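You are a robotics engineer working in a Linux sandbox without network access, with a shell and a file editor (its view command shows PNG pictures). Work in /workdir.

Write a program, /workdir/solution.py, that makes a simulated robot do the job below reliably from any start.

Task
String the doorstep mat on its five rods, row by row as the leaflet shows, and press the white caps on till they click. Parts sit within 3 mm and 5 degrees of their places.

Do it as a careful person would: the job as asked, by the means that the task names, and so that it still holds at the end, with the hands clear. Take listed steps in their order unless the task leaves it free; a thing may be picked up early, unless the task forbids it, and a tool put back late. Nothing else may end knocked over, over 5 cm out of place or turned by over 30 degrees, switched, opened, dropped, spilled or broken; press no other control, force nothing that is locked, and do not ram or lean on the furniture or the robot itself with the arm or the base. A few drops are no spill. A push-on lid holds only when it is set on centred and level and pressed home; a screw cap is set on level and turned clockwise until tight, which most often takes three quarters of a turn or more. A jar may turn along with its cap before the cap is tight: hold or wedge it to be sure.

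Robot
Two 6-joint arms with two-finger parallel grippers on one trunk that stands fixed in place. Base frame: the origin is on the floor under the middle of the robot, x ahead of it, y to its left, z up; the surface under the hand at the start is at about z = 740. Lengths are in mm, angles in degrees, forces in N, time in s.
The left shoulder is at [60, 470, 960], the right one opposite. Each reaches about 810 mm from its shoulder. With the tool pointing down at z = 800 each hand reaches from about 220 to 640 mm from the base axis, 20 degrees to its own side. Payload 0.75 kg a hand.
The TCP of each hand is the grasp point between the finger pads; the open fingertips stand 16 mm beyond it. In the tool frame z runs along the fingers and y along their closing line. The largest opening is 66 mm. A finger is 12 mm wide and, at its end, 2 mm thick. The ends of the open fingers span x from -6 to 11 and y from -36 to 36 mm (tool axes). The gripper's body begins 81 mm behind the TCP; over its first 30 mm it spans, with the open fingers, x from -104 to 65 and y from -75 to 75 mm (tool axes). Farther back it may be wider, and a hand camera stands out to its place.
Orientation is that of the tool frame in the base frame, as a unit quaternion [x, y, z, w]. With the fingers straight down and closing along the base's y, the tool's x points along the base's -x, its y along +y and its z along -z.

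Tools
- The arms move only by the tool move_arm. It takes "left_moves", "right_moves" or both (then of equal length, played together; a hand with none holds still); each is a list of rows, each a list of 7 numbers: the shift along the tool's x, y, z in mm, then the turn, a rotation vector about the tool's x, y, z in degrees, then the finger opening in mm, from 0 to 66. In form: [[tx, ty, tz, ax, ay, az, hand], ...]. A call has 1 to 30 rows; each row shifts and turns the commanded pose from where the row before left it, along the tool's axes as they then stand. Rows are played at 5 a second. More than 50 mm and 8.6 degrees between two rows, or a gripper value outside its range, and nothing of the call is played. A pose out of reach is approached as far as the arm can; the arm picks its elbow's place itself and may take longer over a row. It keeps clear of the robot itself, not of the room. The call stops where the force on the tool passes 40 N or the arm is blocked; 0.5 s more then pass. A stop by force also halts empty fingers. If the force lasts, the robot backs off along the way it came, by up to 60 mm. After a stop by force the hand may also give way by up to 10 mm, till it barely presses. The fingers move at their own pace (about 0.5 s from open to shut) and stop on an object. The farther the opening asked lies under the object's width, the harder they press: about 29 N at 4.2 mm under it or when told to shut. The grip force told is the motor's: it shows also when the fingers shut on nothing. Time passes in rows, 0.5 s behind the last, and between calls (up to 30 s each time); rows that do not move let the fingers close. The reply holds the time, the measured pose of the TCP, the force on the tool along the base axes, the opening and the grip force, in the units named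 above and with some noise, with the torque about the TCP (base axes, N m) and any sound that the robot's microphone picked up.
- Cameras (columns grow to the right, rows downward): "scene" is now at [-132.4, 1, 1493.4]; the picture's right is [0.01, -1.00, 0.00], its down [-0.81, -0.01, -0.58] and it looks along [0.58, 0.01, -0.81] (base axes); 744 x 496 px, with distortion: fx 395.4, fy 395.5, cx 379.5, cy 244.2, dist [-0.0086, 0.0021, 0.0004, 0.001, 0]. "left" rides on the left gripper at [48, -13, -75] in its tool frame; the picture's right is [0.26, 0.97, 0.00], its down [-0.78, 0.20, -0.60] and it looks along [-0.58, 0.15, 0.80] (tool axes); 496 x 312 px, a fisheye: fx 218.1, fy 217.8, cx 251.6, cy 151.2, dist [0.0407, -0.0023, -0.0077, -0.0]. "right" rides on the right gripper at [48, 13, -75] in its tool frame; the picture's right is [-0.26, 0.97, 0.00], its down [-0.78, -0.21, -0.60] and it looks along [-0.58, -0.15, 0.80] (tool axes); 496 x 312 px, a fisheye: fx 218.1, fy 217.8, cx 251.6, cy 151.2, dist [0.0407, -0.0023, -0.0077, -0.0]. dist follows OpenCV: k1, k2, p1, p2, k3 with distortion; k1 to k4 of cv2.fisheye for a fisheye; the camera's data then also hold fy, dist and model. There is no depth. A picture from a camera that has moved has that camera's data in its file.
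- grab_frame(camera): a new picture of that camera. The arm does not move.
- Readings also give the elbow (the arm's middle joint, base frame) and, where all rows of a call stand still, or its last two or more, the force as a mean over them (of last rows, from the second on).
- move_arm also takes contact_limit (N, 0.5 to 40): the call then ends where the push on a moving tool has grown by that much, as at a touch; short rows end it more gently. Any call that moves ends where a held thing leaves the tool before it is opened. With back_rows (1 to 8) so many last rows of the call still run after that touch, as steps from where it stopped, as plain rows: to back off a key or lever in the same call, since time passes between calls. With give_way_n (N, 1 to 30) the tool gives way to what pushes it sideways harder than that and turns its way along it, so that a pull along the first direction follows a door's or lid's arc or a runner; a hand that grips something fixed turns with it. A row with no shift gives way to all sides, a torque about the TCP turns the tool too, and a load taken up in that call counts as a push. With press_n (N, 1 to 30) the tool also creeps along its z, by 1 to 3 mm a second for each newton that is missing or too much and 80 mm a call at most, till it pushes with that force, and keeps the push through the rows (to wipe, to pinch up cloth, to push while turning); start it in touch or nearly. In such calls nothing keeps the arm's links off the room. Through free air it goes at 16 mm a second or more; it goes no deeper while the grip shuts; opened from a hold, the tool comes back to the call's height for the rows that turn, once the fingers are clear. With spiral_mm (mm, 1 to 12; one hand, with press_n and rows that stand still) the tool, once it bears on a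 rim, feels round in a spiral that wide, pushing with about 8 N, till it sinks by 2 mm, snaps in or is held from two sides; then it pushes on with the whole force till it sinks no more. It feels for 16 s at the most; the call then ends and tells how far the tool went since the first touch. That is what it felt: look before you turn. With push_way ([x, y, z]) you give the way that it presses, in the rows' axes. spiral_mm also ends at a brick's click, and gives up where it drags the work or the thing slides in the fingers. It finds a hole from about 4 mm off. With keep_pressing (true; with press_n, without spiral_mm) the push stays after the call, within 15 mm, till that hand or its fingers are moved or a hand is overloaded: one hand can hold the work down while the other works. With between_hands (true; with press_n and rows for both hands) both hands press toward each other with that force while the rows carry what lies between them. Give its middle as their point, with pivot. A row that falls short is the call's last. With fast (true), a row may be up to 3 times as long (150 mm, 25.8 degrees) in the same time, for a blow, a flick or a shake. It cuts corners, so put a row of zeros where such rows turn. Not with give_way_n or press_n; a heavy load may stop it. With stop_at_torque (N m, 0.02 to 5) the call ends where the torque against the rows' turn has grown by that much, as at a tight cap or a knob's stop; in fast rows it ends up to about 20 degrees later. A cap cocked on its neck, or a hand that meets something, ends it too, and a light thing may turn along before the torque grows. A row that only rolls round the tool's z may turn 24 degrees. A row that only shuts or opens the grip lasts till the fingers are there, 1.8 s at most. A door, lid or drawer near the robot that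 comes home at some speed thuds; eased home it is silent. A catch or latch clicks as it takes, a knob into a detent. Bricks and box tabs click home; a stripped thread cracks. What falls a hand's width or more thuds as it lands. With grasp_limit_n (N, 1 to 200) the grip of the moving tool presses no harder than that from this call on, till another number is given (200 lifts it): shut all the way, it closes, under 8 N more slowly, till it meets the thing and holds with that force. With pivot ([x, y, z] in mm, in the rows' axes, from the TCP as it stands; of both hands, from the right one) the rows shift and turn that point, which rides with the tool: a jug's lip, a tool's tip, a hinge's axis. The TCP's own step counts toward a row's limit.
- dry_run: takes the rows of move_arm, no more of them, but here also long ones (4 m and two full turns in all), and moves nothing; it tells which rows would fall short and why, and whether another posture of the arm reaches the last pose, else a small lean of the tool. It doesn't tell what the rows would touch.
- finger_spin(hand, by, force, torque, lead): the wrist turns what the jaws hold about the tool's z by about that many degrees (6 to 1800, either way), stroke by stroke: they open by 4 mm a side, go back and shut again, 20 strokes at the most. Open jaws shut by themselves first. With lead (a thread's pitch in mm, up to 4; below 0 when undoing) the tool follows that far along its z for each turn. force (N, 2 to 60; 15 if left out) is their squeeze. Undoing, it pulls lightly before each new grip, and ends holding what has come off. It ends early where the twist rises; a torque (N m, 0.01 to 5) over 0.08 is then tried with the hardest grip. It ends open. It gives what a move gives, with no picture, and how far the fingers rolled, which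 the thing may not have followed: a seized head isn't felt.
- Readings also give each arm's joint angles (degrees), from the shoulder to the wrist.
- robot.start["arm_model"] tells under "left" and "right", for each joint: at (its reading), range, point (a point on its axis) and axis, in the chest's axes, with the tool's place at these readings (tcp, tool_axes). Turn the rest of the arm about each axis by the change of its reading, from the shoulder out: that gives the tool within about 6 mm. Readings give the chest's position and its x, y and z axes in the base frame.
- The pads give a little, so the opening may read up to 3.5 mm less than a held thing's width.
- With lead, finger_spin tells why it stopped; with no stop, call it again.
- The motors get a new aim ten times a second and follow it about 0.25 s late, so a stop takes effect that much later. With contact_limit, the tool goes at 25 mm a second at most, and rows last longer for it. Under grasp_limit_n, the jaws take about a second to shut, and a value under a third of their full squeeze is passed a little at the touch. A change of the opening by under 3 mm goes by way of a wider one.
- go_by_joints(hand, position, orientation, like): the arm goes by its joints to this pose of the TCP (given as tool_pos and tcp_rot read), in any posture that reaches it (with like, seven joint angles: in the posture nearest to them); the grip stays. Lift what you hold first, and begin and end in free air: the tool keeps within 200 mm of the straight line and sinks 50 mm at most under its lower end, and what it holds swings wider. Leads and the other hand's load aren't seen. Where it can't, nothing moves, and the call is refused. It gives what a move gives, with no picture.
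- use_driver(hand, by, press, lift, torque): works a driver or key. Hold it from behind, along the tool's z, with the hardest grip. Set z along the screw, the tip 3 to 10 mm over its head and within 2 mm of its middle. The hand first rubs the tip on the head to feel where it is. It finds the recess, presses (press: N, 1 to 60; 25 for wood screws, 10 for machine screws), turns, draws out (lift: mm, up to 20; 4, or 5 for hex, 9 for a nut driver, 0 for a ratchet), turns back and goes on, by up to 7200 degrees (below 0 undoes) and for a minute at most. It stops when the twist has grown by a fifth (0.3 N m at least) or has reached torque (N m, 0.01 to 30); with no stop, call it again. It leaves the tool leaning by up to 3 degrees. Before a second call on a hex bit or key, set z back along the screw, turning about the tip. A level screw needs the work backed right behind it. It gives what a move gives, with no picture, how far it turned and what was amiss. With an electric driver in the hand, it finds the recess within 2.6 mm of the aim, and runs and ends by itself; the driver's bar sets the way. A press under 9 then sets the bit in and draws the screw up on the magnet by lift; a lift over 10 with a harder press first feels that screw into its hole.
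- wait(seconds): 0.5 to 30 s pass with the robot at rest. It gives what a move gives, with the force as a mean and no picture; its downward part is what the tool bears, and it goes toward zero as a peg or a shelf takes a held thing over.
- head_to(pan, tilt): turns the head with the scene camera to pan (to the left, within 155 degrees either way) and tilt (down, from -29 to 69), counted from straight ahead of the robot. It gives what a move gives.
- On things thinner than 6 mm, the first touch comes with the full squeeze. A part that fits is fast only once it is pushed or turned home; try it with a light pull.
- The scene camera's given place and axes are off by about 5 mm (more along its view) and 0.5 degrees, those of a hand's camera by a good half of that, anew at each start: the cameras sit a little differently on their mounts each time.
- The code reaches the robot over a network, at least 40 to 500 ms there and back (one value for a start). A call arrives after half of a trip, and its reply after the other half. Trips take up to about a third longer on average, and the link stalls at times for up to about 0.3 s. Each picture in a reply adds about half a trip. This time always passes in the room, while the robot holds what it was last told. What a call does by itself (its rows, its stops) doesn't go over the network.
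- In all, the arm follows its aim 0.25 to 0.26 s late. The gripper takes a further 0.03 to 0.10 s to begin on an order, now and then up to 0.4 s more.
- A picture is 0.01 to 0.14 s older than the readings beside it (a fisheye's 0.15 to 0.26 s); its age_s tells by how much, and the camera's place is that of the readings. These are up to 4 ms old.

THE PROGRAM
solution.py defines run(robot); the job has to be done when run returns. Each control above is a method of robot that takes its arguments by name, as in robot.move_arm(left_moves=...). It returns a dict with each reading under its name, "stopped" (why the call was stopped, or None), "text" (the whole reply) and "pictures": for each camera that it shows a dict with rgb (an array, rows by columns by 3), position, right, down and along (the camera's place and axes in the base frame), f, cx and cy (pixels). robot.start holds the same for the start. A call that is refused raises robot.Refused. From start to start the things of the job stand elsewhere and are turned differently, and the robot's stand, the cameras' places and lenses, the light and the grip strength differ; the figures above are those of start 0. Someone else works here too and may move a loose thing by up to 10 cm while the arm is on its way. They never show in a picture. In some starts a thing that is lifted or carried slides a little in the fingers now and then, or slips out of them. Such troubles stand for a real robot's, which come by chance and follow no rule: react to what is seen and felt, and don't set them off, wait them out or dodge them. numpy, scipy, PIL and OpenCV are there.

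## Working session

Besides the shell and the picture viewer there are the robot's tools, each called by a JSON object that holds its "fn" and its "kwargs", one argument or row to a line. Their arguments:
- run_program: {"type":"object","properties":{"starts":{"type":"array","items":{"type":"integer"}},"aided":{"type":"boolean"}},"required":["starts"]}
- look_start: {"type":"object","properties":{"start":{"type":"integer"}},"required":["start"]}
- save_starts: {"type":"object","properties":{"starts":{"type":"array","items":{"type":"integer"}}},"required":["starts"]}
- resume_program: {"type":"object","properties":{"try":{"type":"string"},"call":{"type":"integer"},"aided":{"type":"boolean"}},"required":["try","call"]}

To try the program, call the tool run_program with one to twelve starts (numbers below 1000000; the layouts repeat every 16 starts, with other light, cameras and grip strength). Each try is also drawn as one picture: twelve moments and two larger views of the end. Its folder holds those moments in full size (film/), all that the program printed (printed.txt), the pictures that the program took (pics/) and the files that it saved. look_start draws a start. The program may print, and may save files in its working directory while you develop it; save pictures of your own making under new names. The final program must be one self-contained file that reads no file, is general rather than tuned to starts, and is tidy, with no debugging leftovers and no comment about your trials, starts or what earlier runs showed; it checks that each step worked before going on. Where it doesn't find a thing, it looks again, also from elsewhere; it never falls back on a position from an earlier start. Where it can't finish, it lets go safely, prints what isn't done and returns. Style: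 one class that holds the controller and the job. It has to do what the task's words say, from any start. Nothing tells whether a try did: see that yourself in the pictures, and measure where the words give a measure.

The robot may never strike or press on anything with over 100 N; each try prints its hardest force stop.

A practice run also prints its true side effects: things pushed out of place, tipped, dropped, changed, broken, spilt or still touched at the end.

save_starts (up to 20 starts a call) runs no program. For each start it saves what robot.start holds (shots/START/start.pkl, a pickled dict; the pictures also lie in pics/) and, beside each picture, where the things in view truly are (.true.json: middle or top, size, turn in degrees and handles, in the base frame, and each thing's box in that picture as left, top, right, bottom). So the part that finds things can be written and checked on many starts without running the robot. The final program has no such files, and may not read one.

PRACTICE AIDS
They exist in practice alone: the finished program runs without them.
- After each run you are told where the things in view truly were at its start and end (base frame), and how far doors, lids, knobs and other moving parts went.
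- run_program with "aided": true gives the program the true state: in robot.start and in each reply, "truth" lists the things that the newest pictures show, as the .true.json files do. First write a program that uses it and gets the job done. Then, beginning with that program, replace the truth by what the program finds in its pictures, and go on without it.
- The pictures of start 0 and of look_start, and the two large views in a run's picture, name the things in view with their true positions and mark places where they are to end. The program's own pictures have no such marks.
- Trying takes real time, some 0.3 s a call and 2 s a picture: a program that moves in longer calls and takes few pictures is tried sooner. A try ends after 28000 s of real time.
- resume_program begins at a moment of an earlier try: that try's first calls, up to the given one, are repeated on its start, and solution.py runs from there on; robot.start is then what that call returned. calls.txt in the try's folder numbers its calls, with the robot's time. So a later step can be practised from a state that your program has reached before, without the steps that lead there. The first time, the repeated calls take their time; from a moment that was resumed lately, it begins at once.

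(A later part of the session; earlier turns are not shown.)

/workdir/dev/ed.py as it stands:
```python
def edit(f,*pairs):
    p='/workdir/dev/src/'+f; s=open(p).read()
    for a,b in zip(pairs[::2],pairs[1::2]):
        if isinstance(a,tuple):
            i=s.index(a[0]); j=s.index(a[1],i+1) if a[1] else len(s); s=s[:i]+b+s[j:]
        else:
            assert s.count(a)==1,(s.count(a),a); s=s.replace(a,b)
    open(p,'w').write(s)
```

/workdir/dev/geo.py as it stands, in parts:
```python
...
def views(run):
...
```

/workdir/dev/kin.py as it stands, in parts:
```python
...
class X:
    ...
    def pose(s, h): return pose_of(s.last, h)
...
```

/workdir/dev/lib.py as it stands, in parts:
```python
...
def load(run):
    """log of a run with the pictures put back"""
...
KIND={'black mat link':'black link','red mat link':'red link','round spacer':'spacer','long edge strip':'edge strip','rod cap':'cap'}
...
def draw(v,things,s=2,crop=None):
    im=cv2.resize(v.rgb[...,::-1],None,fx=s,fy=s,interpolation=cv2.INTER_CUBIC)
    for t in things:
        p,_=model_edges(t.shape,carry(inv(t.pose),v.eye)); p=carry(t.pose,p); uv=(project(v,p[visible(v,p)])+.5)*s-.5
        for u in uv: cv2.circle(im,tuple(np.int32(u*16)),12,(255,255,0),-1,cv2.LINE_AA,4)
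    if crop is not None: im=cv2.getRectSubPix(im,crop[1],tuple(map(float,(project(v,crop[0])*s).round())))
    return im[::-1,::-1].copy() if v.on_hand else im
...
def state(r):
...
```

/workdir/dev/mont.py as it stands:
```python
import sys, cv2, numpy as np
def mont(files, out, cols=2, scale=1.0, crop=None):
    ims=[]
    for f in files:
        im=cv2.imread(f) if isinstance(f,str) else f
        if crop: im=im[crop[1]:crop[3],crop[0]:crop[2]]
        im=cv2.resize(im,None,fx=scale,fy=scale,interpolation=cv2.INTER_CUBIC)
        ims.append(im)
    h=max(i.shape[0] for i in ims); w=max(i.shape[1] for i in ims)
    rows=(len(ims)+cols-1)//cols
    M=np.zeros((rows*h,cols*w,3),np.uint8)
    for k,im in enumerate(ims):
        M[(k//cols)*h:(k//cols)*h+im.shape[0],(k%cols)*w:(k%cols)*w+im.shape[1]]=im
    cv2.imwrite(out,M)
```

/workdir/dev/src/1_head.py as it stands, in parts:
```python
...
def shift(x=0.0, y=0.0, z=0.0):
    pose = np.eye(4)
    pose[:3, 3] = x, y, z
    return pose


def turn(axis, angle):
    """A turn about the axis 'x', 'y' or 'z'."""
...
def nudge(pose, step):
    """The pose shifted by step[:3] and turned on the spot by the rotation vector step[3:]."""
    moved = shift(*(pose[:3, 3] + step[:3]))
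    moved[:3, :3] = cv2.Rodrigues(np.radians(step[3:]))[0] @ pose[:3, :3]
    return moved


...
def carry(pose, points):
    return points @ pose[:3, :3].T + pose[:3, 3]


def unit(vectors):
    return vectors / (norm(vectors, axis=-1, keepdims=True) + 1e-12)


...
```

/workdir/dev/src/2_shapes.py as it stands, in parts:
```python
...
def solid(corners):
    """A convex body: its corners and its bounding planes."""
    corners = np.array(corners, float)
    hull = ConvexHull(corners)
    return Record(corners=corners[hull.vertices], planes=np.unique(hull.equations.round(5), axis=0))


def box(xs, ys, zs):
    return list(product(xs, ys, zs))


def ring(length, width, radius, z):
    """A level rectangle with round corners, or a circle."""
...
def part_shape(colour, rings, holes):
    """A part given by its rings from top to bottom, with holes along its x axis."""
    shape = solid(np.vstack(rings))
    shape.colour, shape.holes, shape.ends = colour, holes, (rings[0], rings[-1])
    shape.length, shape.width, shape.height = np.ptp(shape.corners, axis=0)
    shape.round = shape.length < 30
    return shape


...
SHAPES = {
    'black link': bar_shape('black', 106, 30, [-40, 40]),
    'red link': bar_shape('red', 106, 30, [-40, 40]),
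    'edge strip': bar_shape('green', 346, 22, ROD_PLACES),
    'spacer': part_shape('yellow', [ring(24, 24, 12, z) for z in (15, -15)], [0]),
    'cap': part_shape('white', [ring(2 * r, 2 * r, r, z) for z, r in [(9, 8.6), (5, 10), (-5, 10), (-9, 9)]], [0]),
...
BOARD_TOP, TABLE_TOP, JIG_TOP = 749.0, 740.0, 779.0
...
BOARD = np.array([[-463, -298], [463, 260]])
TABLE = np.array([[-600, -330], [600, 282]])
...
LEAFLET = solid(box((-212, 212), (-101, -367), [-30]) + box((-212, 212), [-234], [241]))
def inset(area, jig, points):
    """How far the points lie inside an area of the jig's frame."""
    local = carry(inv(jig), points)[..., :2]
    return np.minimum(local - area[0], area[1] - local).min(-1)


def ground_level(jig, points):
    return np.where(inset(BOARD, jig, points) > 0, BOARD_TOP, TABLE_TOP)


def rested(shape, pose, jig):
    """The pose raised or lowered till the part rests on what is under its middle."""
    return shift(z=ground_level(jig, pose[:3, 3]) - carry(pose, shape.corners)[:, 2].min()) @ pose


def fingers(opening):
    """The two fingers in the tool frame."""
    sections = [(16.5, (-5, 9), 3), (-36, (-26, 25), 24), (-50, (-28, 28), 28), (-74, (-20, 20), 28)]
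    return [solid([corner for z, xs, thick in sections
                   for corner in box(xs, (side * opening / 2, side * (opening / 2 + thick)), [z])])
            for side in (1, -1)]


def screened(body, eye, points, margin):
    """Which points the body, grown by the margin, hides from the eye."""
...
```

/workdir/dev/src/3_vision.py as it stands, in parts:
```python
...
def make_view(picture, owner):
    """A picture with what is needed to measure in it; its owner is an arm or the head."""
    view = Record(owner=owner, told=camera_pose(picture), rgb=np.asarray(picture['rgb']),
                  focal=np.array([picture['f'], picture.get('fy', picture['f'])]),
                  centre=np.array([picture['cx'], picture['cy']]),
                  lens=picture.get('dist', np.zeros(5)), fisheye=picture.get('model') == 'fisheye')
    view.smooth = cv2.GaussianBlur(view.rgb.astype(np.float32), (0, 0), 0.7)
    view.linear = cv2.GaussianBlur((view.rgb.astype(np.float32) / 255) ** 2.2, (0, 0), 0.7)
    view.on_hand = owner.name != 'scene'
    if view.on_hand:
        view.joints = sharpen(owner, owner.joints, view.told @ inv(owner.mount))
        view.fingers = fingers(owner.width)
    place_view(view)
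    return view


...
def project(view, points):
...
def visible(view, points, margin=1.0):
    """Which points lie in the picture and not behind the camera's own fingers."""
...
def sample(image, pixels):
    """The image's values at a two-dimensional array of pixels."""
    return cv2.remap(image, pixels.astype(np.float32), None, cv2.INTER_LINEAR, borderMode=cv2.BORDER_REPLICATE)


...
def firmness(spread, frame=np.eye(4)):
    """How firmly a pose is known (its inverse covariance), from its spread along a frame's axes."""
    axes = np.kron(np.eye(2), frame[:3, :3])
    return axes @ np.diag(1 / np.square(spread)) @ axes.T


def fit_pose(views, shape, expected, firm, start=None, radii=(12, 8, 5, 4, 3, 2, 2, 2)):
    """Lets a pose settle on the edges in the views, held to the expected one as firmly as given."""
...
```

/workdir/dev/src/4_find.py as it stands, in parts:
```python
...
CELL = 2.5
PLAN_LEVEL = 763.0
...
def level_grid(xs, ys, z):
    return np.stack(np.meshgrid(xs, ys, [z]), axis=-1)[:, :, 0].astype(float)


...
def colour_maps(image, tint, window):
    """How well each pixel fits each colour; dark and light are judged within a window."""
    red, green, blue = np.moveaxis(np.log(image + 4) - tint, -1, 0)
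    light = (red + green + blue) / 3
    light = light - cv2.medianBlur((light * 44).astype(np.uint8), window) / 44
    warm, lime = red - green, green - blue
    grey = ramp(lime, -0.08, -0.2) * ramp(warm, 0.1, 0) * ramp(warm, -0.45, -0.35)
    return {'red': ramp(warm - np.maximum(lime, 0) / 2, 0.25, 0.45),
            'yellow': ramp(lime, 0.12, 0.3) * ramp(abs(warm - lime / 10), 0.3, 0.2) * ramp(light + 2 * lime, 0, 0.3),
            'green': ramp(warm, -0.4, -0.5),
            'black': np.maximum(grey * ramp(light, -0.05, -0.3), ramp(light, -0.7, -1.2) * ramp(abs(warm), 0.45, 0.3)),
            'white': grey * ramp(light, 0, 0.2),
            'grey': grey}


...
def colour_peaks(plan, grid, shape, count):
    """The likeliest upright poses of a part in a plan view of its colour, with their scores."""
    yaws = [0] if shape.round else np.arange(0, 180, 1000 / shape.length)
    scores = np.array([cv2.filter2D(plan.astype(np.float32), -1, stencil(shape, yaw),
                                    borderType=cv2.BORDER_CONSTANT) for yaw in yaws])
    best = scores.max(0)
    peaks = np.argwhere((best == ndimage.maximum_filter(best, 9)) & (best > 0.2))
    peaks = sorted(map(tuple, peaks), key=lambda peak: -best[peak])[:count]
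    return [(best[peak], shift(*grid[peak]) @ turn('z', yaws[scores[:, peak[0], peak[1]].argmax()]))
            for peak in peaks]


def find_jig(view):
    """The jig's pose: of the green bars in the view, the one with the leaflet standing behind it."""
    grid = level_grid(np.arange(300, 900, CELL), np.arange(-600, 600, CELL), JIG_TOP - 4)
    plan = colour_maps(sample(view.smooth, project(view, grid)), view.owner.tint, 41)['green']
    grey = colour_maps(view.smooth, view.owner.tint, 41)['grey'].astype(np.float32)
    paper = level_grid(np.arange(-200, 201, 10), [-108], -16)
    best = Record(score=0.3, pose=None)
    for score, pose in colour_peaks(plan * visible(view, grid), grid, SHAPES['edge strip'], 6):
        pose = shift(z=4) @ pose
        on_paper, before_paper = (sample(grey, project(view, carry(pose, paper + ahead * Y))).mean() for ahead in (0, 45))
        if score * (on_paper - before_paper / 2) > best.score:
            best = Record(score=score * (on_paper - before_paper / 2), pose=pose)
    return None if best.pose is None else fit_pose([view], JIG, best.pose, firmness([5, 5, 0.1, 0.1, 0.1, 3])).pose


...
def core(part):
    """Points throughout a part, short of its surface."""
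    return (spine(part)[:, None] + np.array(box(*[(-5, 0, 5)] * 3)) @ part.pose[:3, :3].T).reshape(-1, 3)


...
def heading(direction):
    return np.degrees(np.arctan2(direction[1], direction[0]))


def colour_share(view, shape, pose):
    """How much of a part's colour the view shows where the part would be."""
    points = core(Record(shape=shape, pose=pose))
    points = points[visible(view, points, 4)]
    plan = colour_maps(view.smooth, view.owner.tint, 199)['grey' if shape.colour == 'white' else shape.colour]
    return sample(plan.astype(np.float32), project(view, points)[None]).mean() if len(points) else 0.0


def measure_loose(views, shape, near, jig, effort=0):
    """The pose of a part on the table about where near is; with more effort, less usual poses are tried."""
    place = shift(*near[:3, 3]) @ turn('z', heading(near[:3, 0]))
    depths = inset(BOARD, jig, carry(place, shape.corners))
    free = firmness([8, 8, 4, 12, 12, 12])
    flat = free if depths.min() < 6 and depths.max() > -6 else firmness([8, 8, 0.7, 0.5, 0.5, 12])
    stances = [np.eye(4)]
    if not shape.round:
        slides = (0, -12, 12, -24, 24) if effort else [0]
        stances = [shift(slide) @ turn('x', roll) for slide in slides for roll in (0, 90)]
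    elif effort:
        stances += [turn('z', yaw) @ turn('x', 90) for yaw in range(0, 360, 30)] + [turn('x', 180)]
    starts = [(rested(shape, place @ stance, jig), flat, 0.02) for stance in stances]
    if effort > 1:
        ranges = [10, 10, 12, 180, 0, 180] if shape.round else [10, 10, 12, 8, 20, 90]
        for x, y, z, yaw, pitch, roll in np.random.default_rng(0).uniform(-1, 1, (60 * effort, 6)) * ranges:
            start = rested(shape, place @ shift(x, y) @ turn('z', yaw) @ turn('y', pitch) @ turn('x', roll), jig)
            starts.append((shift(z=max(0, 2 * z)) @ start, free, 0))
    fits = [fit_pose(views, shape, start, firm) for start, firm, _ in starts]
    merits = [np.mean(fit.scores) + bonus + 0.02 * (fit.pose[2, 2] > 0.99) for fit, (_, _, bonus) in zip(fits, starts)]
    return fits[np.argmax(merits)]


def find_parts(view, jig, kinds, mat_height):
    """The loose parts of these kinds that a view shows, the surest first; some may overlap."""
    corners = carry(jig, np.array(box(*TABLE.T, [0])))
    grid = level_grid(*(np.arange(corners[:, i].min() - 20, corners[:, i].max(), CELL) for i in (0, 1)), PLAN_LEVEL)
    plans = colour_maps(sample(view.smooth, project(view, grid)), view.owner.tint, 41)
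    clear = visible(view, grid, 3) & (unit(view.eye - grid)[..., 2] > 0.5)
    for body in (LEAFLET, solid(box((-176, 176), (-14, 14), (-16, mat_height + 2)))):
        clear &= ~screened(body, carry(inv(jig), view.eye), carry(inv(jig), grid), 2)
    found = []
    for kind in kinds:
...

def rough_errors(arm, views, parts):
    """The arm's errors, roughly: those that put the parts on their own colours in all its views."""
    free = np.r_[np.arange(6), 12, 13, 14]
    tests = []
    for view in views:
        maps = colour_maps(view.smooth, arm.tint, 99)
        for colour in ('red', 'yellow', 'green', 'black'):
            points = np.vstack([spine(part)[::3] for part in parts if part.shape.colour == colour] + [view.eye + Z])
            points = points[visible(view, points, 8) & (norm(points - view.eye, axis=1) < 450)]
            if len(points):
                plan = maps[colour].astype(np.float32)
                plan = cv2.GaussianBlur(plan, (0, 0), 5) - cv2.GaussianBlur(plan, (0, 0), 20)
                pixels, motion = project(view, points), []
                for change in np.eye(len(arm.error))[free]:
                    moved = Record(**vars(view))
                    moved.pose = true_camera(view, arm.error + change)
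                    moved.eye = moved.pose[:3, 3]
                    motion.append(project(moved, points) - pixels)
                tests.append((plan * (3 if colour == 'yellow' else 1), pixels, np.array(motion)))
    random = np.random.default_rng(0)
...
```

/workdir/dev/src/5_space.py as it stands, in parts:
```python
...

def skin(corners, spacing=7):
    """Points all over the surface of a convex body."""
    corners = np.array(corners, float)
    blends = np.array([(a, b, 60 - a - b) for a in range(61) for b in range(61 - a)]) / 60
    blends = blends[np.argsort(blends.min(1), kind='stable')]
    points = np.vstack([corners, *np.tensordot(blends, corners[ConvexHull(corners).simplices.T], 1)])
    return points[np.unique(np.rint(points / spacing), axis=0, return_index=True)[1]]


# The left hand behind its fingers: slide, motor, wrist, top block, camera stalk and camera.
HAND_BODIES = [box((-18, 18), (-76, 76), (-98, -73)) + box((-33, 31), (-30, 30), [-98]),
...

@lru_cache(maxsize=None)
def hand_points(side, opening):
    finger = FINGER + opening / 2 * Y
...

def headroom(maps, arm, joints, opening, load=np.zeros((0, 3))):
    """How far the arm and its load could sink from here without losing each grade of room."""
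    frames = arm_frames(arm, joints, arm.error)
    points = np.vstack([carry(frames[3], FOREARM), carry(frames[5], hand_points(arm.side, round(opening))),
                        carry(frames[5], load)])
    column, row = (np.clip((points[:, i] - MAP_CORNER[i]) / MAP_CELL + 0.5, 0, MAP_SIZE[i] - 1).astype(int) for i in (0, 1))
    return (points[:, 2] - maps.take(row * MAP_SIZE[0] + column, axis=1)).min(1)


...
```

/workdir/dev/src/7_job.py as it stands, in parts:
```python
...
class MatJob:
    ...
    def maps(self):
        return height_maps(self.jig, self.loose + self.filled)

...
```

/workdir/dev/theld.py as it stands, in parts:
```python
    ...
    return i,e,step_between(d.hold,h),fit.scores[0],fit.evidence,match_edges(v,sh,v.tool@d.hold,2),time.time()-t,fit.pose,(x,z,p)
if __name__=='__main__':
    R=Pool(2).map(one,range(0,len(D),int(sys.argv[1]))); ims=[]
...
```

View /workdir/view/m0.png

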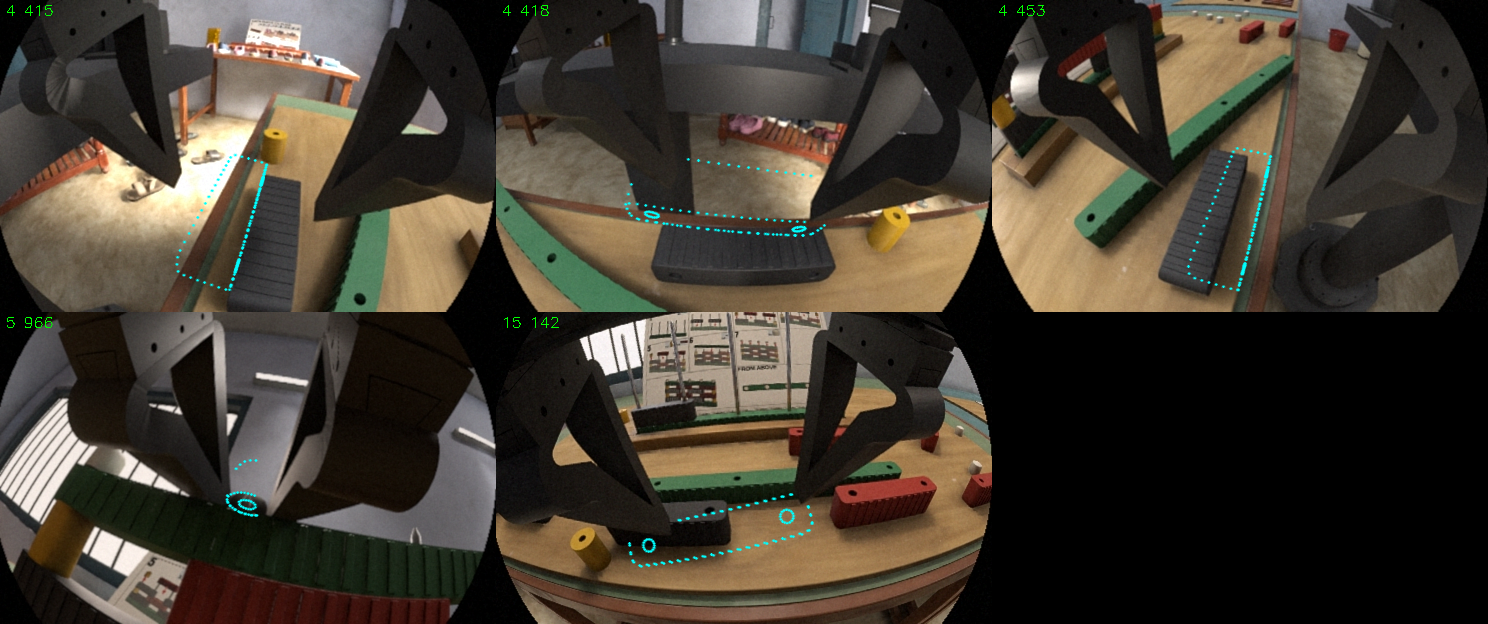

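```bash
cd /workdir/dev; cat > mkinsp.py <<'E'
from lib import *
import re
D=[]
for d in sorted(glob.glob('/workdir/runs/%s_*/'%sys.argv[1])):
    r=d.split('/')[-2]; S=state(r); cur=None
    for l in open(d+'log.txt'):
        m=re.match(r'(\d+)\s+inspect (.*?) \[(.*?)\] \[(.*?)\]',l)
        if m:
            c=int(m[1]); near=np.array(m[3].split(),float)-np.array(m[4].split(),float)
            if cur is None: cur=Record(name='%s:%d'%(r,c),kind=m[2],near=near,views=[],jig=S.jig,truth=None); D.append(cur)
            v=S.view(c); v.linear=v.smooth=None; cur.views.append(v); cur.old=[p for i,k,p in S.keep if i==c][0]
            T=[t for t in S.L[c][2].get('truth',[]) if KIND.get(t['name'])==m[2]]
            if T: cur.truth=min(T,key=lambda t:norm(t['centre']-near))
        elif 'changes' in l or 'PLAN' in l: cur=None
    off=np.median([x.old[:3,3]-x.truth['centre'] for x in D if x.name.startswith(r+':') and x.truth],0)
    for x in D:
        if x.name.startswith(r+':'): x.off=off
pickle.dump(D,open('/tmp/insp%s.p'%sys.argv[2],'wb')); print(len(D))
E
python mkinsp.py '01[34]' A
python - <<'E'
from ed import edit
edit('4_find.py',("def colour_share","def rough_errors"),
'''def colour_share(view, shape, pose):
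    """How much more of a part's colour the view shows where the part would be than around it."""
    if view.colours is None:
        view.colours = colour_maps(view.smooth, view.owner.tint, 199 if view.on_hand else 61)
    plan = view.colours['grey' if shape.colour == 'white' else shape.colour]
    inner = core(Record(shape=shape, pose=pose))
    outer = shape.skin[::3] * (1 + 14 / np.ptp(shape.corners, axis=0))
    outer = carry(pose, outer[~screened(shape, carry(inv(pose), view.eye), outer, 2)])
    shares = []
    for points in (inner, outer):
        points = points[visible(view, points, 4)]
        shares.append(sample(plan, project(view, points)[None]).mean() if len(points) else 0.0)
    return shares


def measure_loose(views, shape, places, jig, effort=0):
    """The pose of a part that lies near one of these places; with more effort, less usual poses are tried."""
    def settled(start, level):
        depths = inset(BOARD, jig, carry(start, shape.corners))
        level = level and (depths.min() > 3 or depths.max() < -3)
        spread = [8, 8, 0.7, 0.5, 0.5, 12] if level else [8, 8, 1.5, 12, 12, 12]
        fit = fit_pose(views, shape, rested(shape, start, jig), firmness(spread))
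        fit.share, around = np.mean([colour_share(view, shape, fit.pose) for view in views], axis=0)
        fit.upright = level and fit.pose[2, 2] > 0.99
        afloat = abs((rested(shape, fit.pose, jig) - fit.pose)[2, 3])
        fit.merit = fit.evidence / len(views) + 15 * (fit.share - around) - np.clip(afloat, 1, 6) + level + fit.upright / 2
        return fit

    stances = [np.eye(4)]
    if not shape.round:
        stances = [shift(slide) @ turn('x', roll) for slide in ((0, -12, 12) if effort else [0]) for roll in (0, 90)]
    elif effort:
        stances += [turn('z', yaw) @ turn('x', 90) for yaw in range(0, 360, 45)] + [turn('x', 180)]
    fits = [settled(place @ stance, True) for place in places for stance in stances]
    random = np.random.default_rng(0)
    for _ in range(3 * effort):
        fits = sorted(fits, key=lambda fit: -fit.merit)[:3]
        if fits[0].upright and min(fits[0].scores) > 0.65:
            break
        for fit, size in product(fits[:], (0.3, 0.3, 0.5, 0.5, 1, 1, 1, 1)):
            step = size * random.normal(size=6) * ([6, 6, 6, 40, 40, 0] if shape.round else [10, 6, 6, 25, 8, 8])
            fits.append(settled(fit.pose @ nudge(np.eye(4), step), False))
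        fits += [settled(shift(*random.normal(size=2) * 7) @ fits[0].pose, True) for _ in range(6 * fits[0].upright)]
    return max(fits, key=lambda fit: fit.merit)


def likely_places(view, jig, shape, grid, mat_height, count):
    """Where on a level grid the view shows a part's colour in its shape, with a score for each place."""
    plan = colour_maps(sample(view.smooth, project(view, grid)), view.owner.tint, 41)[shape.colour]
    clear = visible(view, grid, 3) & (unit(view.eye - grid)[..., 2] > 0.4)
    clear &= inset(TABLE, jig, grid) > (-10 if shape.colour in ('white', 'yellow') else 8)
    for body in (LEAFLET, solid(box((-176, 176), (-14, 14), (-16, mat_height + 2)))):
        clear &= ~screened(body, carry(inv(jig), view.eye), carry(inv(jig), grid), 2)
    return colour_peaks(plan * clear, grid, shape, count)


def find_parts(view, jig, kinds, mat_height):
    """The loose parts of these kinds that a view shows, each with a score; some may overlap."""
    corners = carry(jig, np.array(box(*TABLE.T, [0])))
    grid = level_grid(*(np.arange(corners[:, i].min() - 20, corners[:, i].max(), CELL) for i in (0, 1)), PLAN_LEVEL)
    found = []
    for kind in kinds:
        for score, place in likely_places(view, jig, SHAPES[kind], grid, mat_height, 12):
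            fit = measure_loose([view], SHAPES[kind], [place], jig)
            found.append(Record(kind=kind, shape=SHAPES[kind], pose=fit.pose, score=score * fit.scores[0] ** 2))
    return found


def measure_again(views, part, jig, mat_height):
    """The pose of a part that was seen before, from views at close range."""
    x, y = part.pose[:2, 3]
    span = np.arange(-70 - part.shape.length / 2, 70 + part.shape.length / 2, CELL)
    places = [shift(x, y) @ turn('z', heading(part.pose[:3, 0]))]
    for view in views:
        peaks = likely_places(view, jig, part.shape, level_grid(x + span, y + span, PLAN_LEVEL), mat_height, 3)
        places += [place for _, place in peaks if norm(place[:2, 3] - (x, y)) < (18 if part.shape.round else 40)]
    return measure_loose(views, part.shape, places, jig, len(views))


''',
"np.array(box(*[(-5, 0, 5)] * 3))","np.array(box(*[(-6, 0, 6)] * 3))",
"    red, green, blue = np.moveaxis(np.log(image + 4) - tint, -1, 0)","    red, green, blue = np.moveaxis(np.log(image + 4) - np.float32(tint), -1, 0)",
"light = light - cv2.medianBlur((light * 44).astype(np.uint8), window) / 44","light -= cv2.medianBlur((light * 44).astype(np.uint8), window) / 44",
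'''"""How much more of a part's colour the view shows where the part would be than around it."""''','''"""How much of a part's colour the view shows where the part would be, and how much around it."""''',
"cv2.filter2D(plan.astype(np.float32), -1","cv2.filter2D(plan, -1",
"['grey'].astype(np.float32)","['grey']",
"                plan = maps[colour].astype(np.float32)\n                plan = cv2.GaussianBlur(plan, (0, 0), 5) - cv2.GaussianBlur(plan, (0, 0), 20)",
"                plan = cv2.GaussianBlur(maps[colour], (0, 0), 5) - cv2.GaussianBlur(maps[colour], (0, 0), 20)")
edit('3_vision.py',"fisheye=picture.get('model') == 'fisheye')","fisheye=picture.get('model') == 'fisheye', colours=None)")
s=open('src/5_space.py').read(); sk=s[s.index('def skin('):s.index('# The left hand behind')]
edit('5_space.py',sk,'',("@lru_cache(maxsize=None)\ndef part_skin","def headroom"),'')
edit('2_shapes.py',"def box(xs",sk+"def box(xs","    shape.round = shape.length < 30\n","    shape.round, shape.skin = shape.length < 30, skin(shape.corners)\n",
('''    """The pose raised or lowered''',"def fingers"),'''    """The pose raised or lowered till the part touches the board or the table."""
    points = carry(pose, shape.skin)
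    return shift(z=(ground_level(jig, points) - points[:, 2]).max()) @ pose


''',"inset(BOARD, jig, points) > 0, BOARD_TOP","inset(BOARD, jig, points) > 2, BOARD_TOP")
E
cat > tinsp.py <<'E'
from lib import *
import time
from multiprocessing import Pool
D=pickle.load(open('/tmp/insp%s.p'%sys.argv[1],'rb'))
def prep(v):
    v=Record(**vars(v)); v.colours=None; v.smooth = cv2.GaussianBlur(v.rgb.astype(np.float32), (0, 0), 0.7); v.linear = cv2.GaussianBlur((v.rgb.astype(np.float32) / 255) ** 2.2, (0, 0), 0.7); return v
def one(i):
    d=D[i]; V=[prep(v) for v in d.views]; sh=SHAPES[d.kind]; t=time.time()
    part=Record(shape=sh,pose=shift(*d.near)@turn('z',heading(d.old[:3,0])))
    for n in range(1,len(V)+1):
        fit=measure_again(V[:n],part,d.jig,0)
        if fit.share>0.25 and (fit.upright and fit.scores[0]>0.6 or n>1 and min(fit.scores)>0.5): break
    return i,n,fit,time.time()-t
if __name__=='__main__':
    R=Pool(2).map(one,range(len(D)),4); ims=[]; print('t',np.mean([r[3] for r in R]),max(r[3] for r in R))
    for i,n,fit,t in R:
        d=D[i]; e=fit.pose[:3,3]-d.off-d.truth['centre'] if d.truth else np.zeros(3)
        if d.kind=='cap' and norm(e)>20: e*=0
        if norm(e)>3.5 or not fit.upright or min(fit.scores)<0.6 or fit.share<0.5:
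            print(d.name[2:],d.kind[:5],e.round(0),'tilt %.0f/%.0f'%(np.degrees(np.arccos(fit.pose[2,2])),d.truth['tilt'] if d.truth else -1),np.round(fit.scores,2),'%.2f'%fit.share)
            v=d.views[n-1]; im=draw(v,[Record(shape=SHAPES[d.kind],pose=fit.pose)],1,(fit.pose[:3,3],(180,160))); cv2.putText(im,d.name[2:],(5,15),0,0.5,(0,255,0)); ims.append(im)
    if ims: mont(ims[:40],'/workdir/view/m0.png',cols=8)
E
export OMP_NUM_THREADS=1; time python tinsp.py A
```

```text
322
t 1.4129179108957326 18.555256605148315
3_start0:172 space [ 1. -0. -0.] tilt 180/0 [0.81] 1.00
3_start0:230 space [-2.  2.  2.] tilt 167/0 [0.85] 0.95
3_start0:242 space [-2.  1.  3.] tilt 167/0 [0.84] 0.98
3_start0:246 space [-1.  2.  1.] tilt 168/0 [0.85] 0.98
3_start0:250 space [-1.  2.  2.] tilt 167/0 [0.87] 0.98
3_start0:254 space [-2.  2.  3.] tilt 164/0 [0.85] 1.00
3_start0:258 space [-1.  2.  3.] tilt 168/0 [0.87] 0.99
3_start0:286 space [-0. -0. -0.] tilt 180/0 [0.82] 0.89
3_start0:290 space [-2.  2.  3.] tilt 168/0 [0.88] 0.94
3_start0:298 space [-0. -1. -0.] tilt 180/0 [0.81] 0.92
3_start0:308 space [-2.  2.  3.] tilt 167/0 [0.87] 0.99
3_start0:312 space [-0. -1.  0.] tilt 180/0 [0.8] 0.91
3_start0:316 space [-2.  2.  3.] tilt 167/0 [0.87] 0.91
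3_start1:81 black [ 1. -1. -0.] tilt 0/0 [0.75] 0.39
3_start1:231 space [-0.  0.  0.] tilt 180/0 [0.73] 0.90
3_start1:235 space [ 0. -0.  0.] tilt 180/0 [0.84] 0.89
3_start1:239 space [-0. -0.  0.] tilt 180/0 [0.84] 0.89
3_start1:243 space [0. 0. 1.] tilt 180/0 [0.62] 1.00
3_start1:349 black [-1.  0. -0.] tilt 8/8 [0.73 0.73] 0.98
3_start1:399 black [-0. -1.  1.] tilt 1/0 [0.72] 1.00
3_start1:460 space [0. 0. 0.] tilt 180/0 [0.83] 1.00
3_start1:493 space [-0.  1.  1.] tilt 179/0 [0.57 0.72] 0.96
3_start1:561 red l [-0. -0.  2.] tilt 8/8 [0.79 0.83] 1.00
3_start1:679 cap [-0.  0. -0.] tilt 0/0 [0.03] 0.00
3_start10:129 black [ 1. -0. -0.] tilt 90/90 [0.69 0.78] 0.69
3_start10:215 space [0. 0. 0.] tilt 180/0 [0.79] 0.89
3_start10:219 space [-0.  0. -0.] tilt 180/0 [0.76] 0.89
3_start10:223 space [-0. -0. -0.] tilt 180/0 [0.63] 0.90
3_start10:227 space [0. 0. 0.] tilt 180/0 [0.78] 0.89
3_start10:231 space [-0. -0.  0.] tilt 180/0 [0.73] 0.89
3_start10:235 space [-0. -0. -0.] tilt 180/0 [0.69] 0.90
3_start10:239 space [-0.  0. -0.] tilt 180/0 [0.76] 0.89
3_start10:267 space [ 0. -0. -0.] tilt 180/0 [0.79] 0.89
3_start10:271 space [0. 0. 0.] tilt 180/0 [0.78] 0.89
3_start10:275 space [-2.  1.  2.] tilt 168/0 [0.81] 0.93
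3_start10:283 space [0. 0. 0.] tilt 180/0 [0.79] 0.89
3_start10:287 space [-0.  0.  0.] tilt 180/0 [0.73] 0.89
3_start10:295 space [-0.  0. -0.] tilt 180/0 [0.75] 0.89
3_start11:119 black [1. 0. 0.] tilt 2/0 [0.78] 0.99
3_start11:151 space [-0.  1.  0.] tilt 180/0 [0.76 0.77] 0.92
3_start11:158 space [-1. -1.  2.] tilt 169/0 [0.83] 0.96
3_start11:185 space [1. 1. 0.] tilt 180/0 [0.74] 1.00
3_start11:228 space [-0. -0. -0.] tilt 180/0 [0.68] 0.90
3_start11:232 space [-0. -0. -0.] tilt 180/0 [0.74] 0.89
3_start11:236 space [-3.  2.  2.] tilt 168/0 [0.85] 0.93
3_start11:240 space [ 0. -0.  0.] tilt 180/0 [0.84] 0.89
3_start11:244 space [-0. -0. -0.] tilt 180/0 [0.75] 0.89
3_start11:272 space [-3.  1.  2.] tilt 165/0 [0.85] 0.97
3_start11:276 space [-3.  1.  2.] tilt 167/0 [0.84] 0.96
3_start11:280 space [ 1. -0.  0.] tilt 180/0 [0.67 0.72] 0.93
3_start11:286 space [ 0.  0. -0.] tilt 180/0 [0.8] 0.89
3_start11:290 space [-2.  0.  1.] tilt 173/0 [0.81] 0.94
3_start11:294 space [1. 2. 2.] tilt 169/0 [0.77] 0.98
3_start11:298 space [-4.  2.  2.] tilt 165/0 [0.84] 0.99
3_start11:302 space [ 0. -0.  0.] tilt 180/0 [0.81] 0.89
3_start11:306 space [-0. -0. -0.] tilt 180/0 [0.76] 0.89
3_start15:171 space [-0.  3.  0.] tilt 180/0 [0.71] 1.00
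3_start15:194 space [ 1. -1. -0.] tilt 180/0 [0.82] 0.96
3_start15:229 space [-0. -5.  2.] tilt 163/0 [0.81] 1.00
3_start15:296 red l [ 4. -0. -0.] tilt 0/0 [0.75] 1.00
3_start15:366 black [-2. -1.  2.] tilt 2/0 [0.7] 1.00
3_start15:442 space [ 1. -2.  0.] tilt 180/0 [0.8] 1.00
3_start15:480 space [-5. -0.  3.] tilt 170/0 [0.8] 0.98
3_start15:484 space [-3.  0.  0.] tilt 180/0 [0.74 0.72] 0.94
3_start3:199 space [-0. -0. -0.] tilt 180/0 [0.74] 1.00
3_start3:236 space [-1. -0. -0.] tilt 180/0 [0.76] 0.89
3_start3:240 space [-0.  0.  0.] tilt 180/0 [0.83] 0.89
3_start3:244 space [-0.  0.  0.] tilt 180/0 [0.86] 0.89
3_start3:252 space [-0. -0. -0.] tilt 180/0 [0.76] 0.89
3_start3:256 space [-0.  0.  0.] tilt 180/0 [0.84] 0.89
3_start3:260 space [-1.  3.  1.] tilt 166/0 [0.79] 0.95
3_start3:373 red l [-2. -1.  2.] tilt 1/0 [0.78] 1.00
3_start3:408 black [ 1.  0. -1.] tilt 0/0 [0.88] 0.54
3_start3:527 space [-1. -0.  1.] tilt 0/0 [0.58 0.82] 0.94
3_start3:565 space [-2. -2.  2.] tilt 169/0 [0.81] 0.99
3_start3:573 space [-0. -0.  0.] tilt 180/0 [0.81] 0.89
3_start3:595 space [-2.  0.  2.] tilt 168/0 [0.82] 0.98
3_start3:599 space [-1.  3.  1.] tilt 168/0 [0.81] 0.96
3_start3:603 space [0. 0. 0.] tilt 180/0 [0.78] 0.89
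3_start3:626 space [ 0. -0.  0.] tilt 180/0 [0.82] 0.89
3_start3:630 space [-0.  3.  2.] tilt 167/0 [0.78] 0.93
3_start3:634 space [-1.  2.  2.] tilt 168/0 [0.79] 0.94
3_start3:656 space [-2.  0.  3.] tilt 168/0 [0.8] 0.97
3_start3:660 space [-1.  1.  1.] tilt 171/0 [0.82] 0.93
3_start3:664 space [-2.  4.  3.] tilt 160/0 [0.81] 0.99
3_start3:687 space [-1. -2.  2.] tilt 172/0 [0.82] 0.98
3_start3:691 space [-0. -1.  1.] tilt 177/0 [0.82] 0.94
3_start6:81 black [-88. -56.  15.] tilt 44/0 [0.24] 0.00
3_start6:154 space [-0.  0.  0.] tilt 180/0 [0.82] 0.89
3_start6:158 space [-2.  1.  3.] tilt 170/0 [0.78] 0.91
3_start6:199 space [-2.  1.  2.] tilt 171/0 [0.8] 0.95
3_start6:203 space [-1.  1.  0.] tilt 180/0 [0.82] 0.89
3_start6:360 black [ 0. -0.  0.] tilt 1/0 [0.71 0.79] 1.00
3_start6:446 space [-1.  0. -0.] tilt 180/0 [0.71] 1.00
3_start6:514 red l [ 1. -0. -0.] tilt 2/0 [0.74] 1.00
3_start6:550 red l [-1. -0.  1.] tilt 1/0 [0.72] 1.00
3_start6:639 cap [0. 2. 1.] tilt 90/0 [0.44] 0.88
3_start6:856 cap [-1. -0.  0.] tilt 6/90 [0.44 0.29] 0.93
3_start7:153 space [ 0. -0. -0.] tilt 180/0 [0.75] 0.89
3_start7:161 space [-0.  0. -0.] tilt 180/0 [0.8] 0.89
3_start7:165 space [-0. -0.  0.] tilt 180/0 [0.84] 0.89
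3_start7:169 space [-0. -0. -0.] tilt 180/0 [0.74] 0.89
3_start7:173 space [0. 0. 0.] tilt 180/0 [0.8] 0.89
3_start7:177 space [-0.  0. -0.] tilt 180/0 [0.79] 0.89
3_start7:181 space [0. 0. 0.] tilt 180/0 [0.83] 0.89
3_start7:185 space [-0. -0.  0.] tilt 180/0 [0.83] 0.89
3_start7:189 space [ 0.  0. -0.] tilt 180/0 [0.77] 0.89
3_start7:193 space [-0. -0. -0.] tilt 180/0 [0.79] 0.89
3_start7:223 space [-0. -0. -0.] tilt 180/0 [0.74] 0.89
3_start7:227 space [0. 0. 0.] tilt 180/0 [0.83] 0.89
3_start7:231 space [ 0. -0.  0.] tilt 180/0 [0.8] 0.89
3_start7:235 space [0. 0. 0.] tilt 180/0 [0.83] 0.89
3_start7:239 space [-0. -0. -0.] tilt 180/0 [0.75] 0.89
4_start10:165 black [-25.  56.   6.] tilt 90/0 [0.23] 0.21
4_start10:368 black [-1.  0. -1.] tilt 91/90 [0.67 0.69] 0.97
4_start10:385 black [-1. -0. -1.] tilt 90/90 [0.68 0.73] 0.97
4_start10:401 black [-1. -0. -1.] tilt 90/90 [0.69 0.73] 0.98
4_start15:81 black [-3.  2. -0.] tilt 0/0 [0.8] 1.00
4_start15:115 black [-4.  2.  0.] tilt 0/0 [0.67] 1.00
4_start15:211 space [-2.  3.  0.] tilt 180/0 [0.72] 1.00
4_start15:233 space [ 0. -0.  0.] tilt 180/0 [0.82] 0.98
4_start15:270 space [-1. -1.  1.] tilt 180/0 [0.7] 1.00
4_start15:405 black [-3. -0.  2.] tilt 1/0 [0.7] 1.00
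4_start15:460 space [-4.  1.  0.] tilt 180/0 [0.66] 1.00
4_start15:481 space [ 0. -1.  0.] tilt 180/0 [0.78] 1.00
4_start15:521 space [-5.  1.  0.] tilt 180/0 [0.74] 0.94
4_start15:677 cap [ 0.  0. -0.] tilt 0/0 [0.56 0.63] 1.00
4_start15:708 cap [ 1. -4. -0.] tilt 0/0 [0.69] 0.94
4_start15:839 cap [ 4. -2. -0.] tilt 0/0 [0.64] 1.00
4_start15:870 cap [ 4. -1. -1.] tilt 35/33 [0.61 0.65] 1.00
4_start4:142 black [ 1.  1. -0.] tilt 0/0 [0.65 0.67] 0.78
4_start4:167 black [ 2.  0. -0.] tilt 90/90 [0.71 0.74] 0.99
4_start4:262 space [ 1.  1. -0.] tilt 180/0 [0.76] 0.89
4_start4:381 black [ 2.  0. -1.] tilt 9/10 [0.54 0.7 ] 1.00
4_start4:415 black [ 0. -0. -2.] tilt 92/90 [0.76 0.73] 0.72
4_start4:453 black [ 1. -0. -1.] tilt 90/90 [0.64 0.64 0.65] 0.32
4_start4:489 black [-18.   8.   8.] tilt 105/90 [0.34 0.45] 0.49
4_start4:523 black [ 0. -0. -2.] tilt 92/90 [0.74 0.74] 0.74
4_start4:561 black [ 1. -0. -1.] tilt 92/90 [0.76 0.75] 0.76
4_start4:599 black [ 0.  0. -1.] tilt 92/90 [0.74 0.73] 0.68
4_start4:637 black [ 1.  1. -1.] tilt 89/90 [0.76] 0.38
4_start4:669 black [ 1. -0. -2.] tilt 92/90 [0.65 0.75] 0.61
4_start4:679 black [-14.   4.   3.] tilt 83/90 [0.49] 0.44
4_start5:122 black [1. 1. 0.] tilt 0/0 [0.74] 0.32
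4_start5:223 space [0. 0. 1.] tilt 180/0 [0.8] 0.89
4_start5:472 space [-1. -1.  3.] tilt 169/0 [0.84] 0.99
4_start5:498 space [-3. -1.  3.] tilt 167/0 [0.79] 1.00
4_start5:531 space [-1.  3.  3.] tilt 167/0 [0.84] 0.98
4_start5:838 cap [-0. -0. -0.] tilt 90/0 [0.54 0.42] 0.87
4_start5:979 cap [-0. -0. -0.] tilt 90/0 [0.47 0.42] 0.87
4_start7:196 space [-0.  0.  0.] tilt 180/0 [0.84] 0.89
4_start7:347 black [ 0. -0. -1.] tilt 10/9 [0.72 0.7 ] 0.86
4_start7:384 space [ 0.  1. -0.] tilt 180/0 [0.76] 1.00
4_start7:421 space [-0.  0.  0.] tilt 180/0 [0.81] 0.89
4_start7:451 red l [-1. -1.  2.] tilt 7/7 [0.75 0.77] 1.00
4_start7:509 red l [-1. -1.  2.] tilt 90/90 [0.75 0.72] 1.00
4_start9:81 black [ 21. -57.   5.] tilt 46/0 [0.75] 0.02
4_start9:178 space [-0. -1.  0.] tilt 180/0 [0.82] 0.89
4_start9:204 space [0. 1. 0.] tilt 180/0 [0.74] 1.00
4_start9:240 space [-2.  1.  2.] tilt 168/0 [0.82] 0.93
4_start9:460 space [-2.  1.  3.] tilt 170/0 [0.79] 0.92
4_start9:485 space [-4.  1.  2.] tilt 162/0 [0.83] 0.95
4_start9:522 space [-2.  0.  2.] tilt 173/0 [0.83] 0.92
4_start9:554 red l [-0. -0.  1.] tilt 1/0 [0.72] 1.00
4_start9:613 red l [-0. -1.  2.] tilt 13/14 [0.78] 1.00
4_start9:793 cap [ 3. -5. -2.] tilt 4/0 [0.75] 0.56
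real	3m52.310s
user	7m32.365s
sys	0m0.338s
```

```bash
cd /workdir/dev; python - <<'E'
from ed import edit
edit('4_find.py',"for yaw in range(0, 360, 45)] + [turn('x', 180)]","for yaw in range(0, 360, 30)]\n        stances += [turn('x', 180)] * (shape.colour == 'white')",
"+ level + fit.upright / 2","+ 2 * level + fit.upright / 2")
E
sed -i 's/R=Pool(2).map(one,range(len(D)),4)/R=Pool(2).map(one,[i for i,d in enumerate(D) if eval(sys.argv[2])],1)/; s/im=draw(v,\[Record(shape=SHAPES\[d.kind\],pose=fit.pose)\],1,(fit.pose\[:3,3\],(180,160))); cv2.putText(im,d.name\[2:\],(5,15),0,0.5,(0,255,0)); ims.append(im)/ims+=[cv2.putText(draw(v,[Record(shape=SHAPES[d.kind],pose=fit.pose)],3 if SHAPES[d.kind].round else 1,(fit.pose[:3,3],(180,160))),d.name[2:],(5,15),0,0.5,(0,255,0)) for v in d.views[:n]]/' tinsp.py; export OMP_NUM_THREADS=1; time python tinsp.py A "d.kind=='cap'"
```

```text
t 1.1351212203502654 5.478252172470093
3_start1:679 cap [-0.  0. -0.] tilt 0/0 [0.03] 0.00
3_start6:639 cap [0. 2. 1.] tilt 90/0 [0.44] 0.88
3_start6:856 cap [-1. -0.  0.] tilt 6/90 [0.44 0.29] 0.93
4_start15:677 cap [ 0.  0. -0.] tilt 0/0 [0.56 0.63] 1.00
4_start15:708 cap [ 1. -4. -0.] tilt 0/0 [0.69] 0.94
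4_start15:839 cap [ 4. -2. -0.] tilt 0/0 [0.64] 1.00
4_start15:870 cap [ 4. -1. -1.] tilt 34/33 [0.61 0.65] 1.00
4_start5:838 cap [-0. -0. -0.] tilt 90/0 [0.59 0.37] 0.86
4_start5:979 cap [-0. -0. -0.] tilt 90/0 [0.47 0.41] 0.87
real	0m25.952s
user	0m47.861s
sys	0m0.286s
```

View /workdir/view/m0.png

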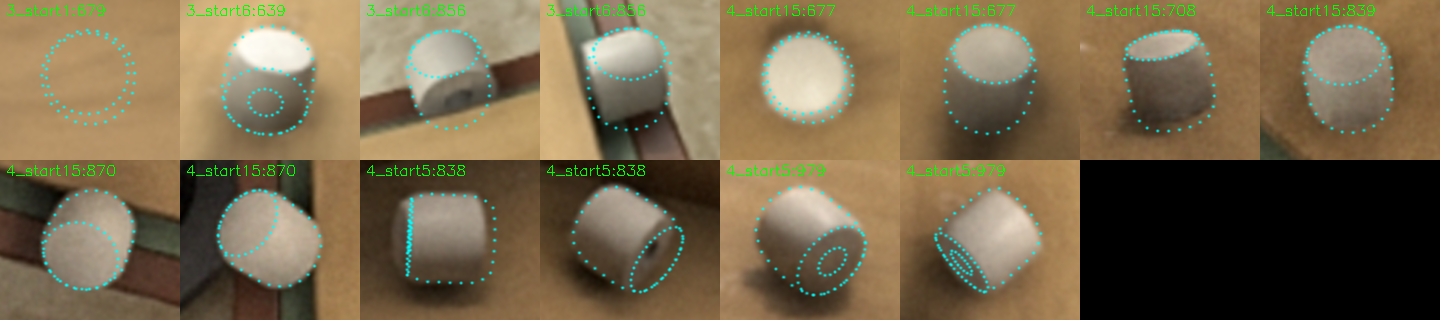

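```bash
cd /workdir/dev; cat > t.py <<'E'
from lib import *
D=pickle.load(open('/tmp/inspA.p','rb')); ims=[]
for d in D:
    if d.name[2:] in ('3_start6:856','4_start5:838','4_start5:979','3_start6:639','4_start15:708'):
        for v in d.views:
            c=project(v,d.old[:3,3]); im=cv2.getRectSubPix(v.rgb[...,::-1].copy(),(50,50),tuple(map(float,c.round()+.5))); ims.append(cv2.resize(im[::-1,::-1],None,fx=7,fy=7,interpolation=cv2.INTER_CUBIC))
mont(ims[:8],'/workdir/view/m0.png',cols=4)
E
python t.py; grep "PLAN\|probe\|SETBACK\|inspect" ../runs/014_start5/log.txt | awk '$1>830' | cut -c1-110 | head -30
```

```text
838   inspect cap [480.5 -30.7 759.1] [-0.5 -1.6 1.1] up 0.00 [0.60] 0.92
840   inspect cap [479.7 -27.8 761.0] [-1.3 1.3 3.1] up 0.10 [0.50 0.56] 0.89
840 PLAN 6 cap [479.7 -27.8 761.0] left 12.73 rods [-13.8 0.0 8.0] lean 15 79 depth 12 t 1221
858   probe (0, 0) 4.44 11.87
868   probe (0, 0) 3.48 11.78
879   probe (2, 0.5) 3.44 11.89
895   probe (-2, -0.5) 3.45 12.00
909   probe (0, 2) 3.39 12.00
920   probe (0, -2) 3.43 12.00
931   probe (4, 0) 3.43 12.00
942   probe (-4, 0) 3.39 12.00
967 SETBACK the cap sits badly in the fingers
979   inspect cap [370.2 20.1 758.8] [-0.71 0.51 0.84] up 0.00 [0.60] 0.80
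981   inspect cap [370.3 19.9 758.3] [-0.58 0.28 0.37] up 0.06 [0.62 0.60] 0.88
981 PLAN 6 cap [370.3 19.9 758.3] right 4.25 rods [14.2 0.0 5.3] lean 26 59 depth 11 t 1378
997   probe (0, 0) 3.26 10.96
1006   probe (0, 0) 8.29 9.89
1025   inspect cap [405.7 -448.8 757.7] [-0.29 -0.56 -0.28] up 1.00 [0.72] 0.98
1025 PLAN 6 cap [405.7 -448.8 757.7] right 3.75 rods [-3.5 0.0 12.7] lean 39 39 depth 12 t 1446
1040   probe (0, 0) 1.74 12.00
1054   inspect cap [575.9 -537.0 748.9] [3.3 -4.2 -0.1] up 1.00 [0.72] 1.00
1054 PLAN 6 cap [575.9 -537.0 748.9] right 2.51 rods [-2.8 0.0 15.0] lean 19 19 depth 12 t 1495
1071   probe (0, 0) 1.35 12.00
1090   inspect cap [411.7 -542.4 749.1] [0.9 -3.0 0.0] up 1.00 [0.63] 1.00
1090 PLAN 6 cap [411.7 -542.4 749.1] right 1.90 rods [4.5 0.0 11.4] lean 9 9 depth 12 t 1543
1105   probe (0, 0) 1.06 12.00
```

View /workdir/view/m0.png

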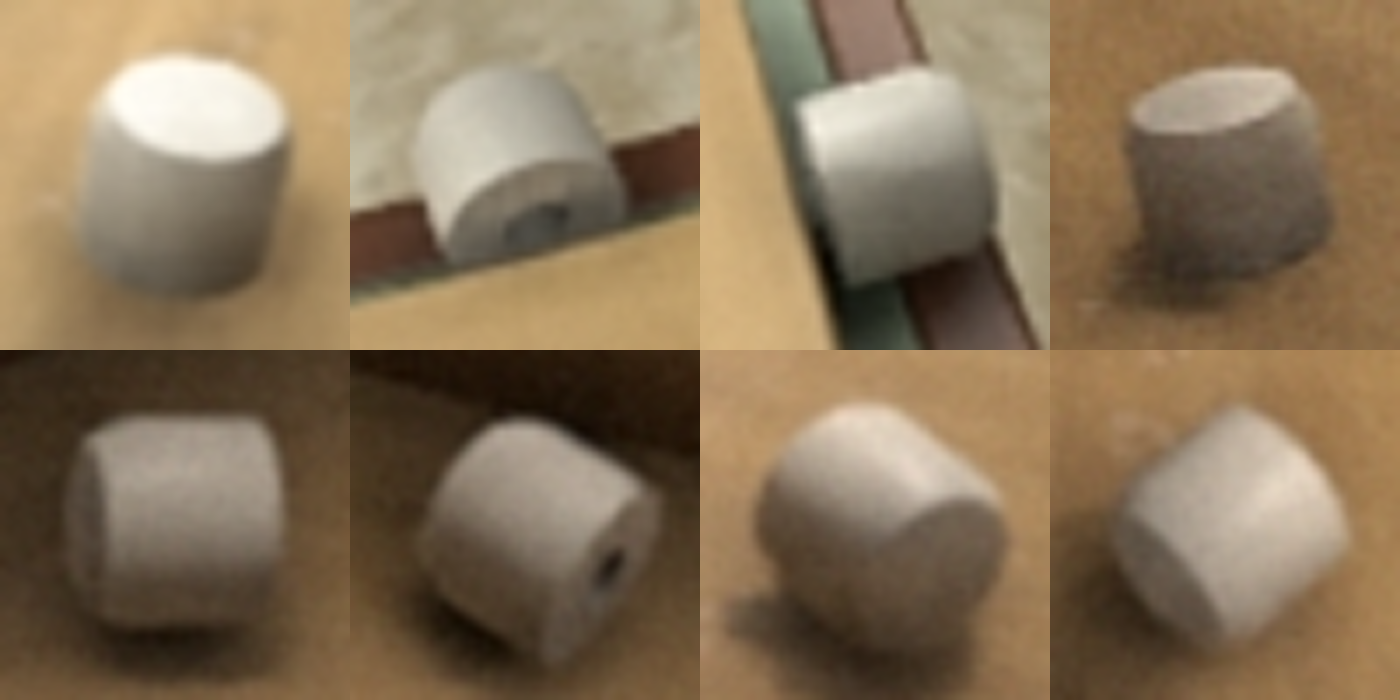

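```bash
cd /workdir/dev; cat > t.py <<'E'
from lib import *
from multiprocessing import Pool
D=pickle.load(open('/tmp/inspA.p','rb'))
def prep(v):
    v=Record(**vars(v)); v.colours=None; v.smooth = cv2.GaussianBlur(v.rgb.astype(np.float32), (0, 0), 0.7); v.linear = cv2.GaussianBlur((v.rgb.astype(np.float32) / 255) ** 2.2, (0, 0), 0.7); return v
import lib
lib.skin=lambda *a:None
def job(kind):
    E=[d for d in D if d.kind==kind]; E=E[::1+len(E)//30]; S=[]
    for d in E:
        V=[prep(v) for v in d.views]
        if d.old[2,2]>0.99 or len(V)>1 and abs(d.old[2,2])<0.2: S.append((V,d.old))
    def ev(p):
        R,rt,ht,rb,hb,H=p
        sh=part_shape(SHAPES[kind].colour,[ring(2*r,2*r,r,z) for z,r in [(H/2,rt),(H/2-ht,R),(hb-H/2,R),(-H/2,rb)]],[0])
        return np.mean([np.mean(fit_pose(V,sh,shift(z=(H-SHAPES[kind].height)/2*T[2,2])@T,firmness([8,8,.7,.5,.5,12]),radii=(4,3,2,2,2)).scores) for V,T in S for _ in range(1 if T[2,2]>.9 else 3)])
    p=np.array([10,8.6,4,9,4,18.] if kind=='cap' else [12,12,2,12,2,30.]); b=ev(p); o='%s %d %.3f'%(kind,len(S),b)
    for it in range(4):
        for i in range(6):
            for s in (1,-1):
                q=p.copy(); q[i]+=s*(0.3 if i in (0,1,3) else 0.7)
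                if q[1]<=q[0]+.01 and q[3]<=q[0]+.01 and q[2]>0 and q[4]>0 or i==0:
                    q[[1,3]]=np.minimum(q[[1,3]],q[0]); e=ev(q)
                    if e>b+1e-4: p,b=q,e; break
    return o,p,b
for r in Pool(2).map(job,['cap','spacer']): print(r)
E
export OMP_NUM_THREADS=1; time python t.py
```

```text
('cap 20 0.674', array([10. ,  8.6,  4.7,  9. ,  1.9, 17.3]), np.float64(0.6950686458527778))
('spacer 26 0.774', array([12., 12.,  2., 12.,  2., 30.]), np.float64(0.7737973175072353))
real	0m10.972s
user	0m16.687s
sys	0m0.360s
```

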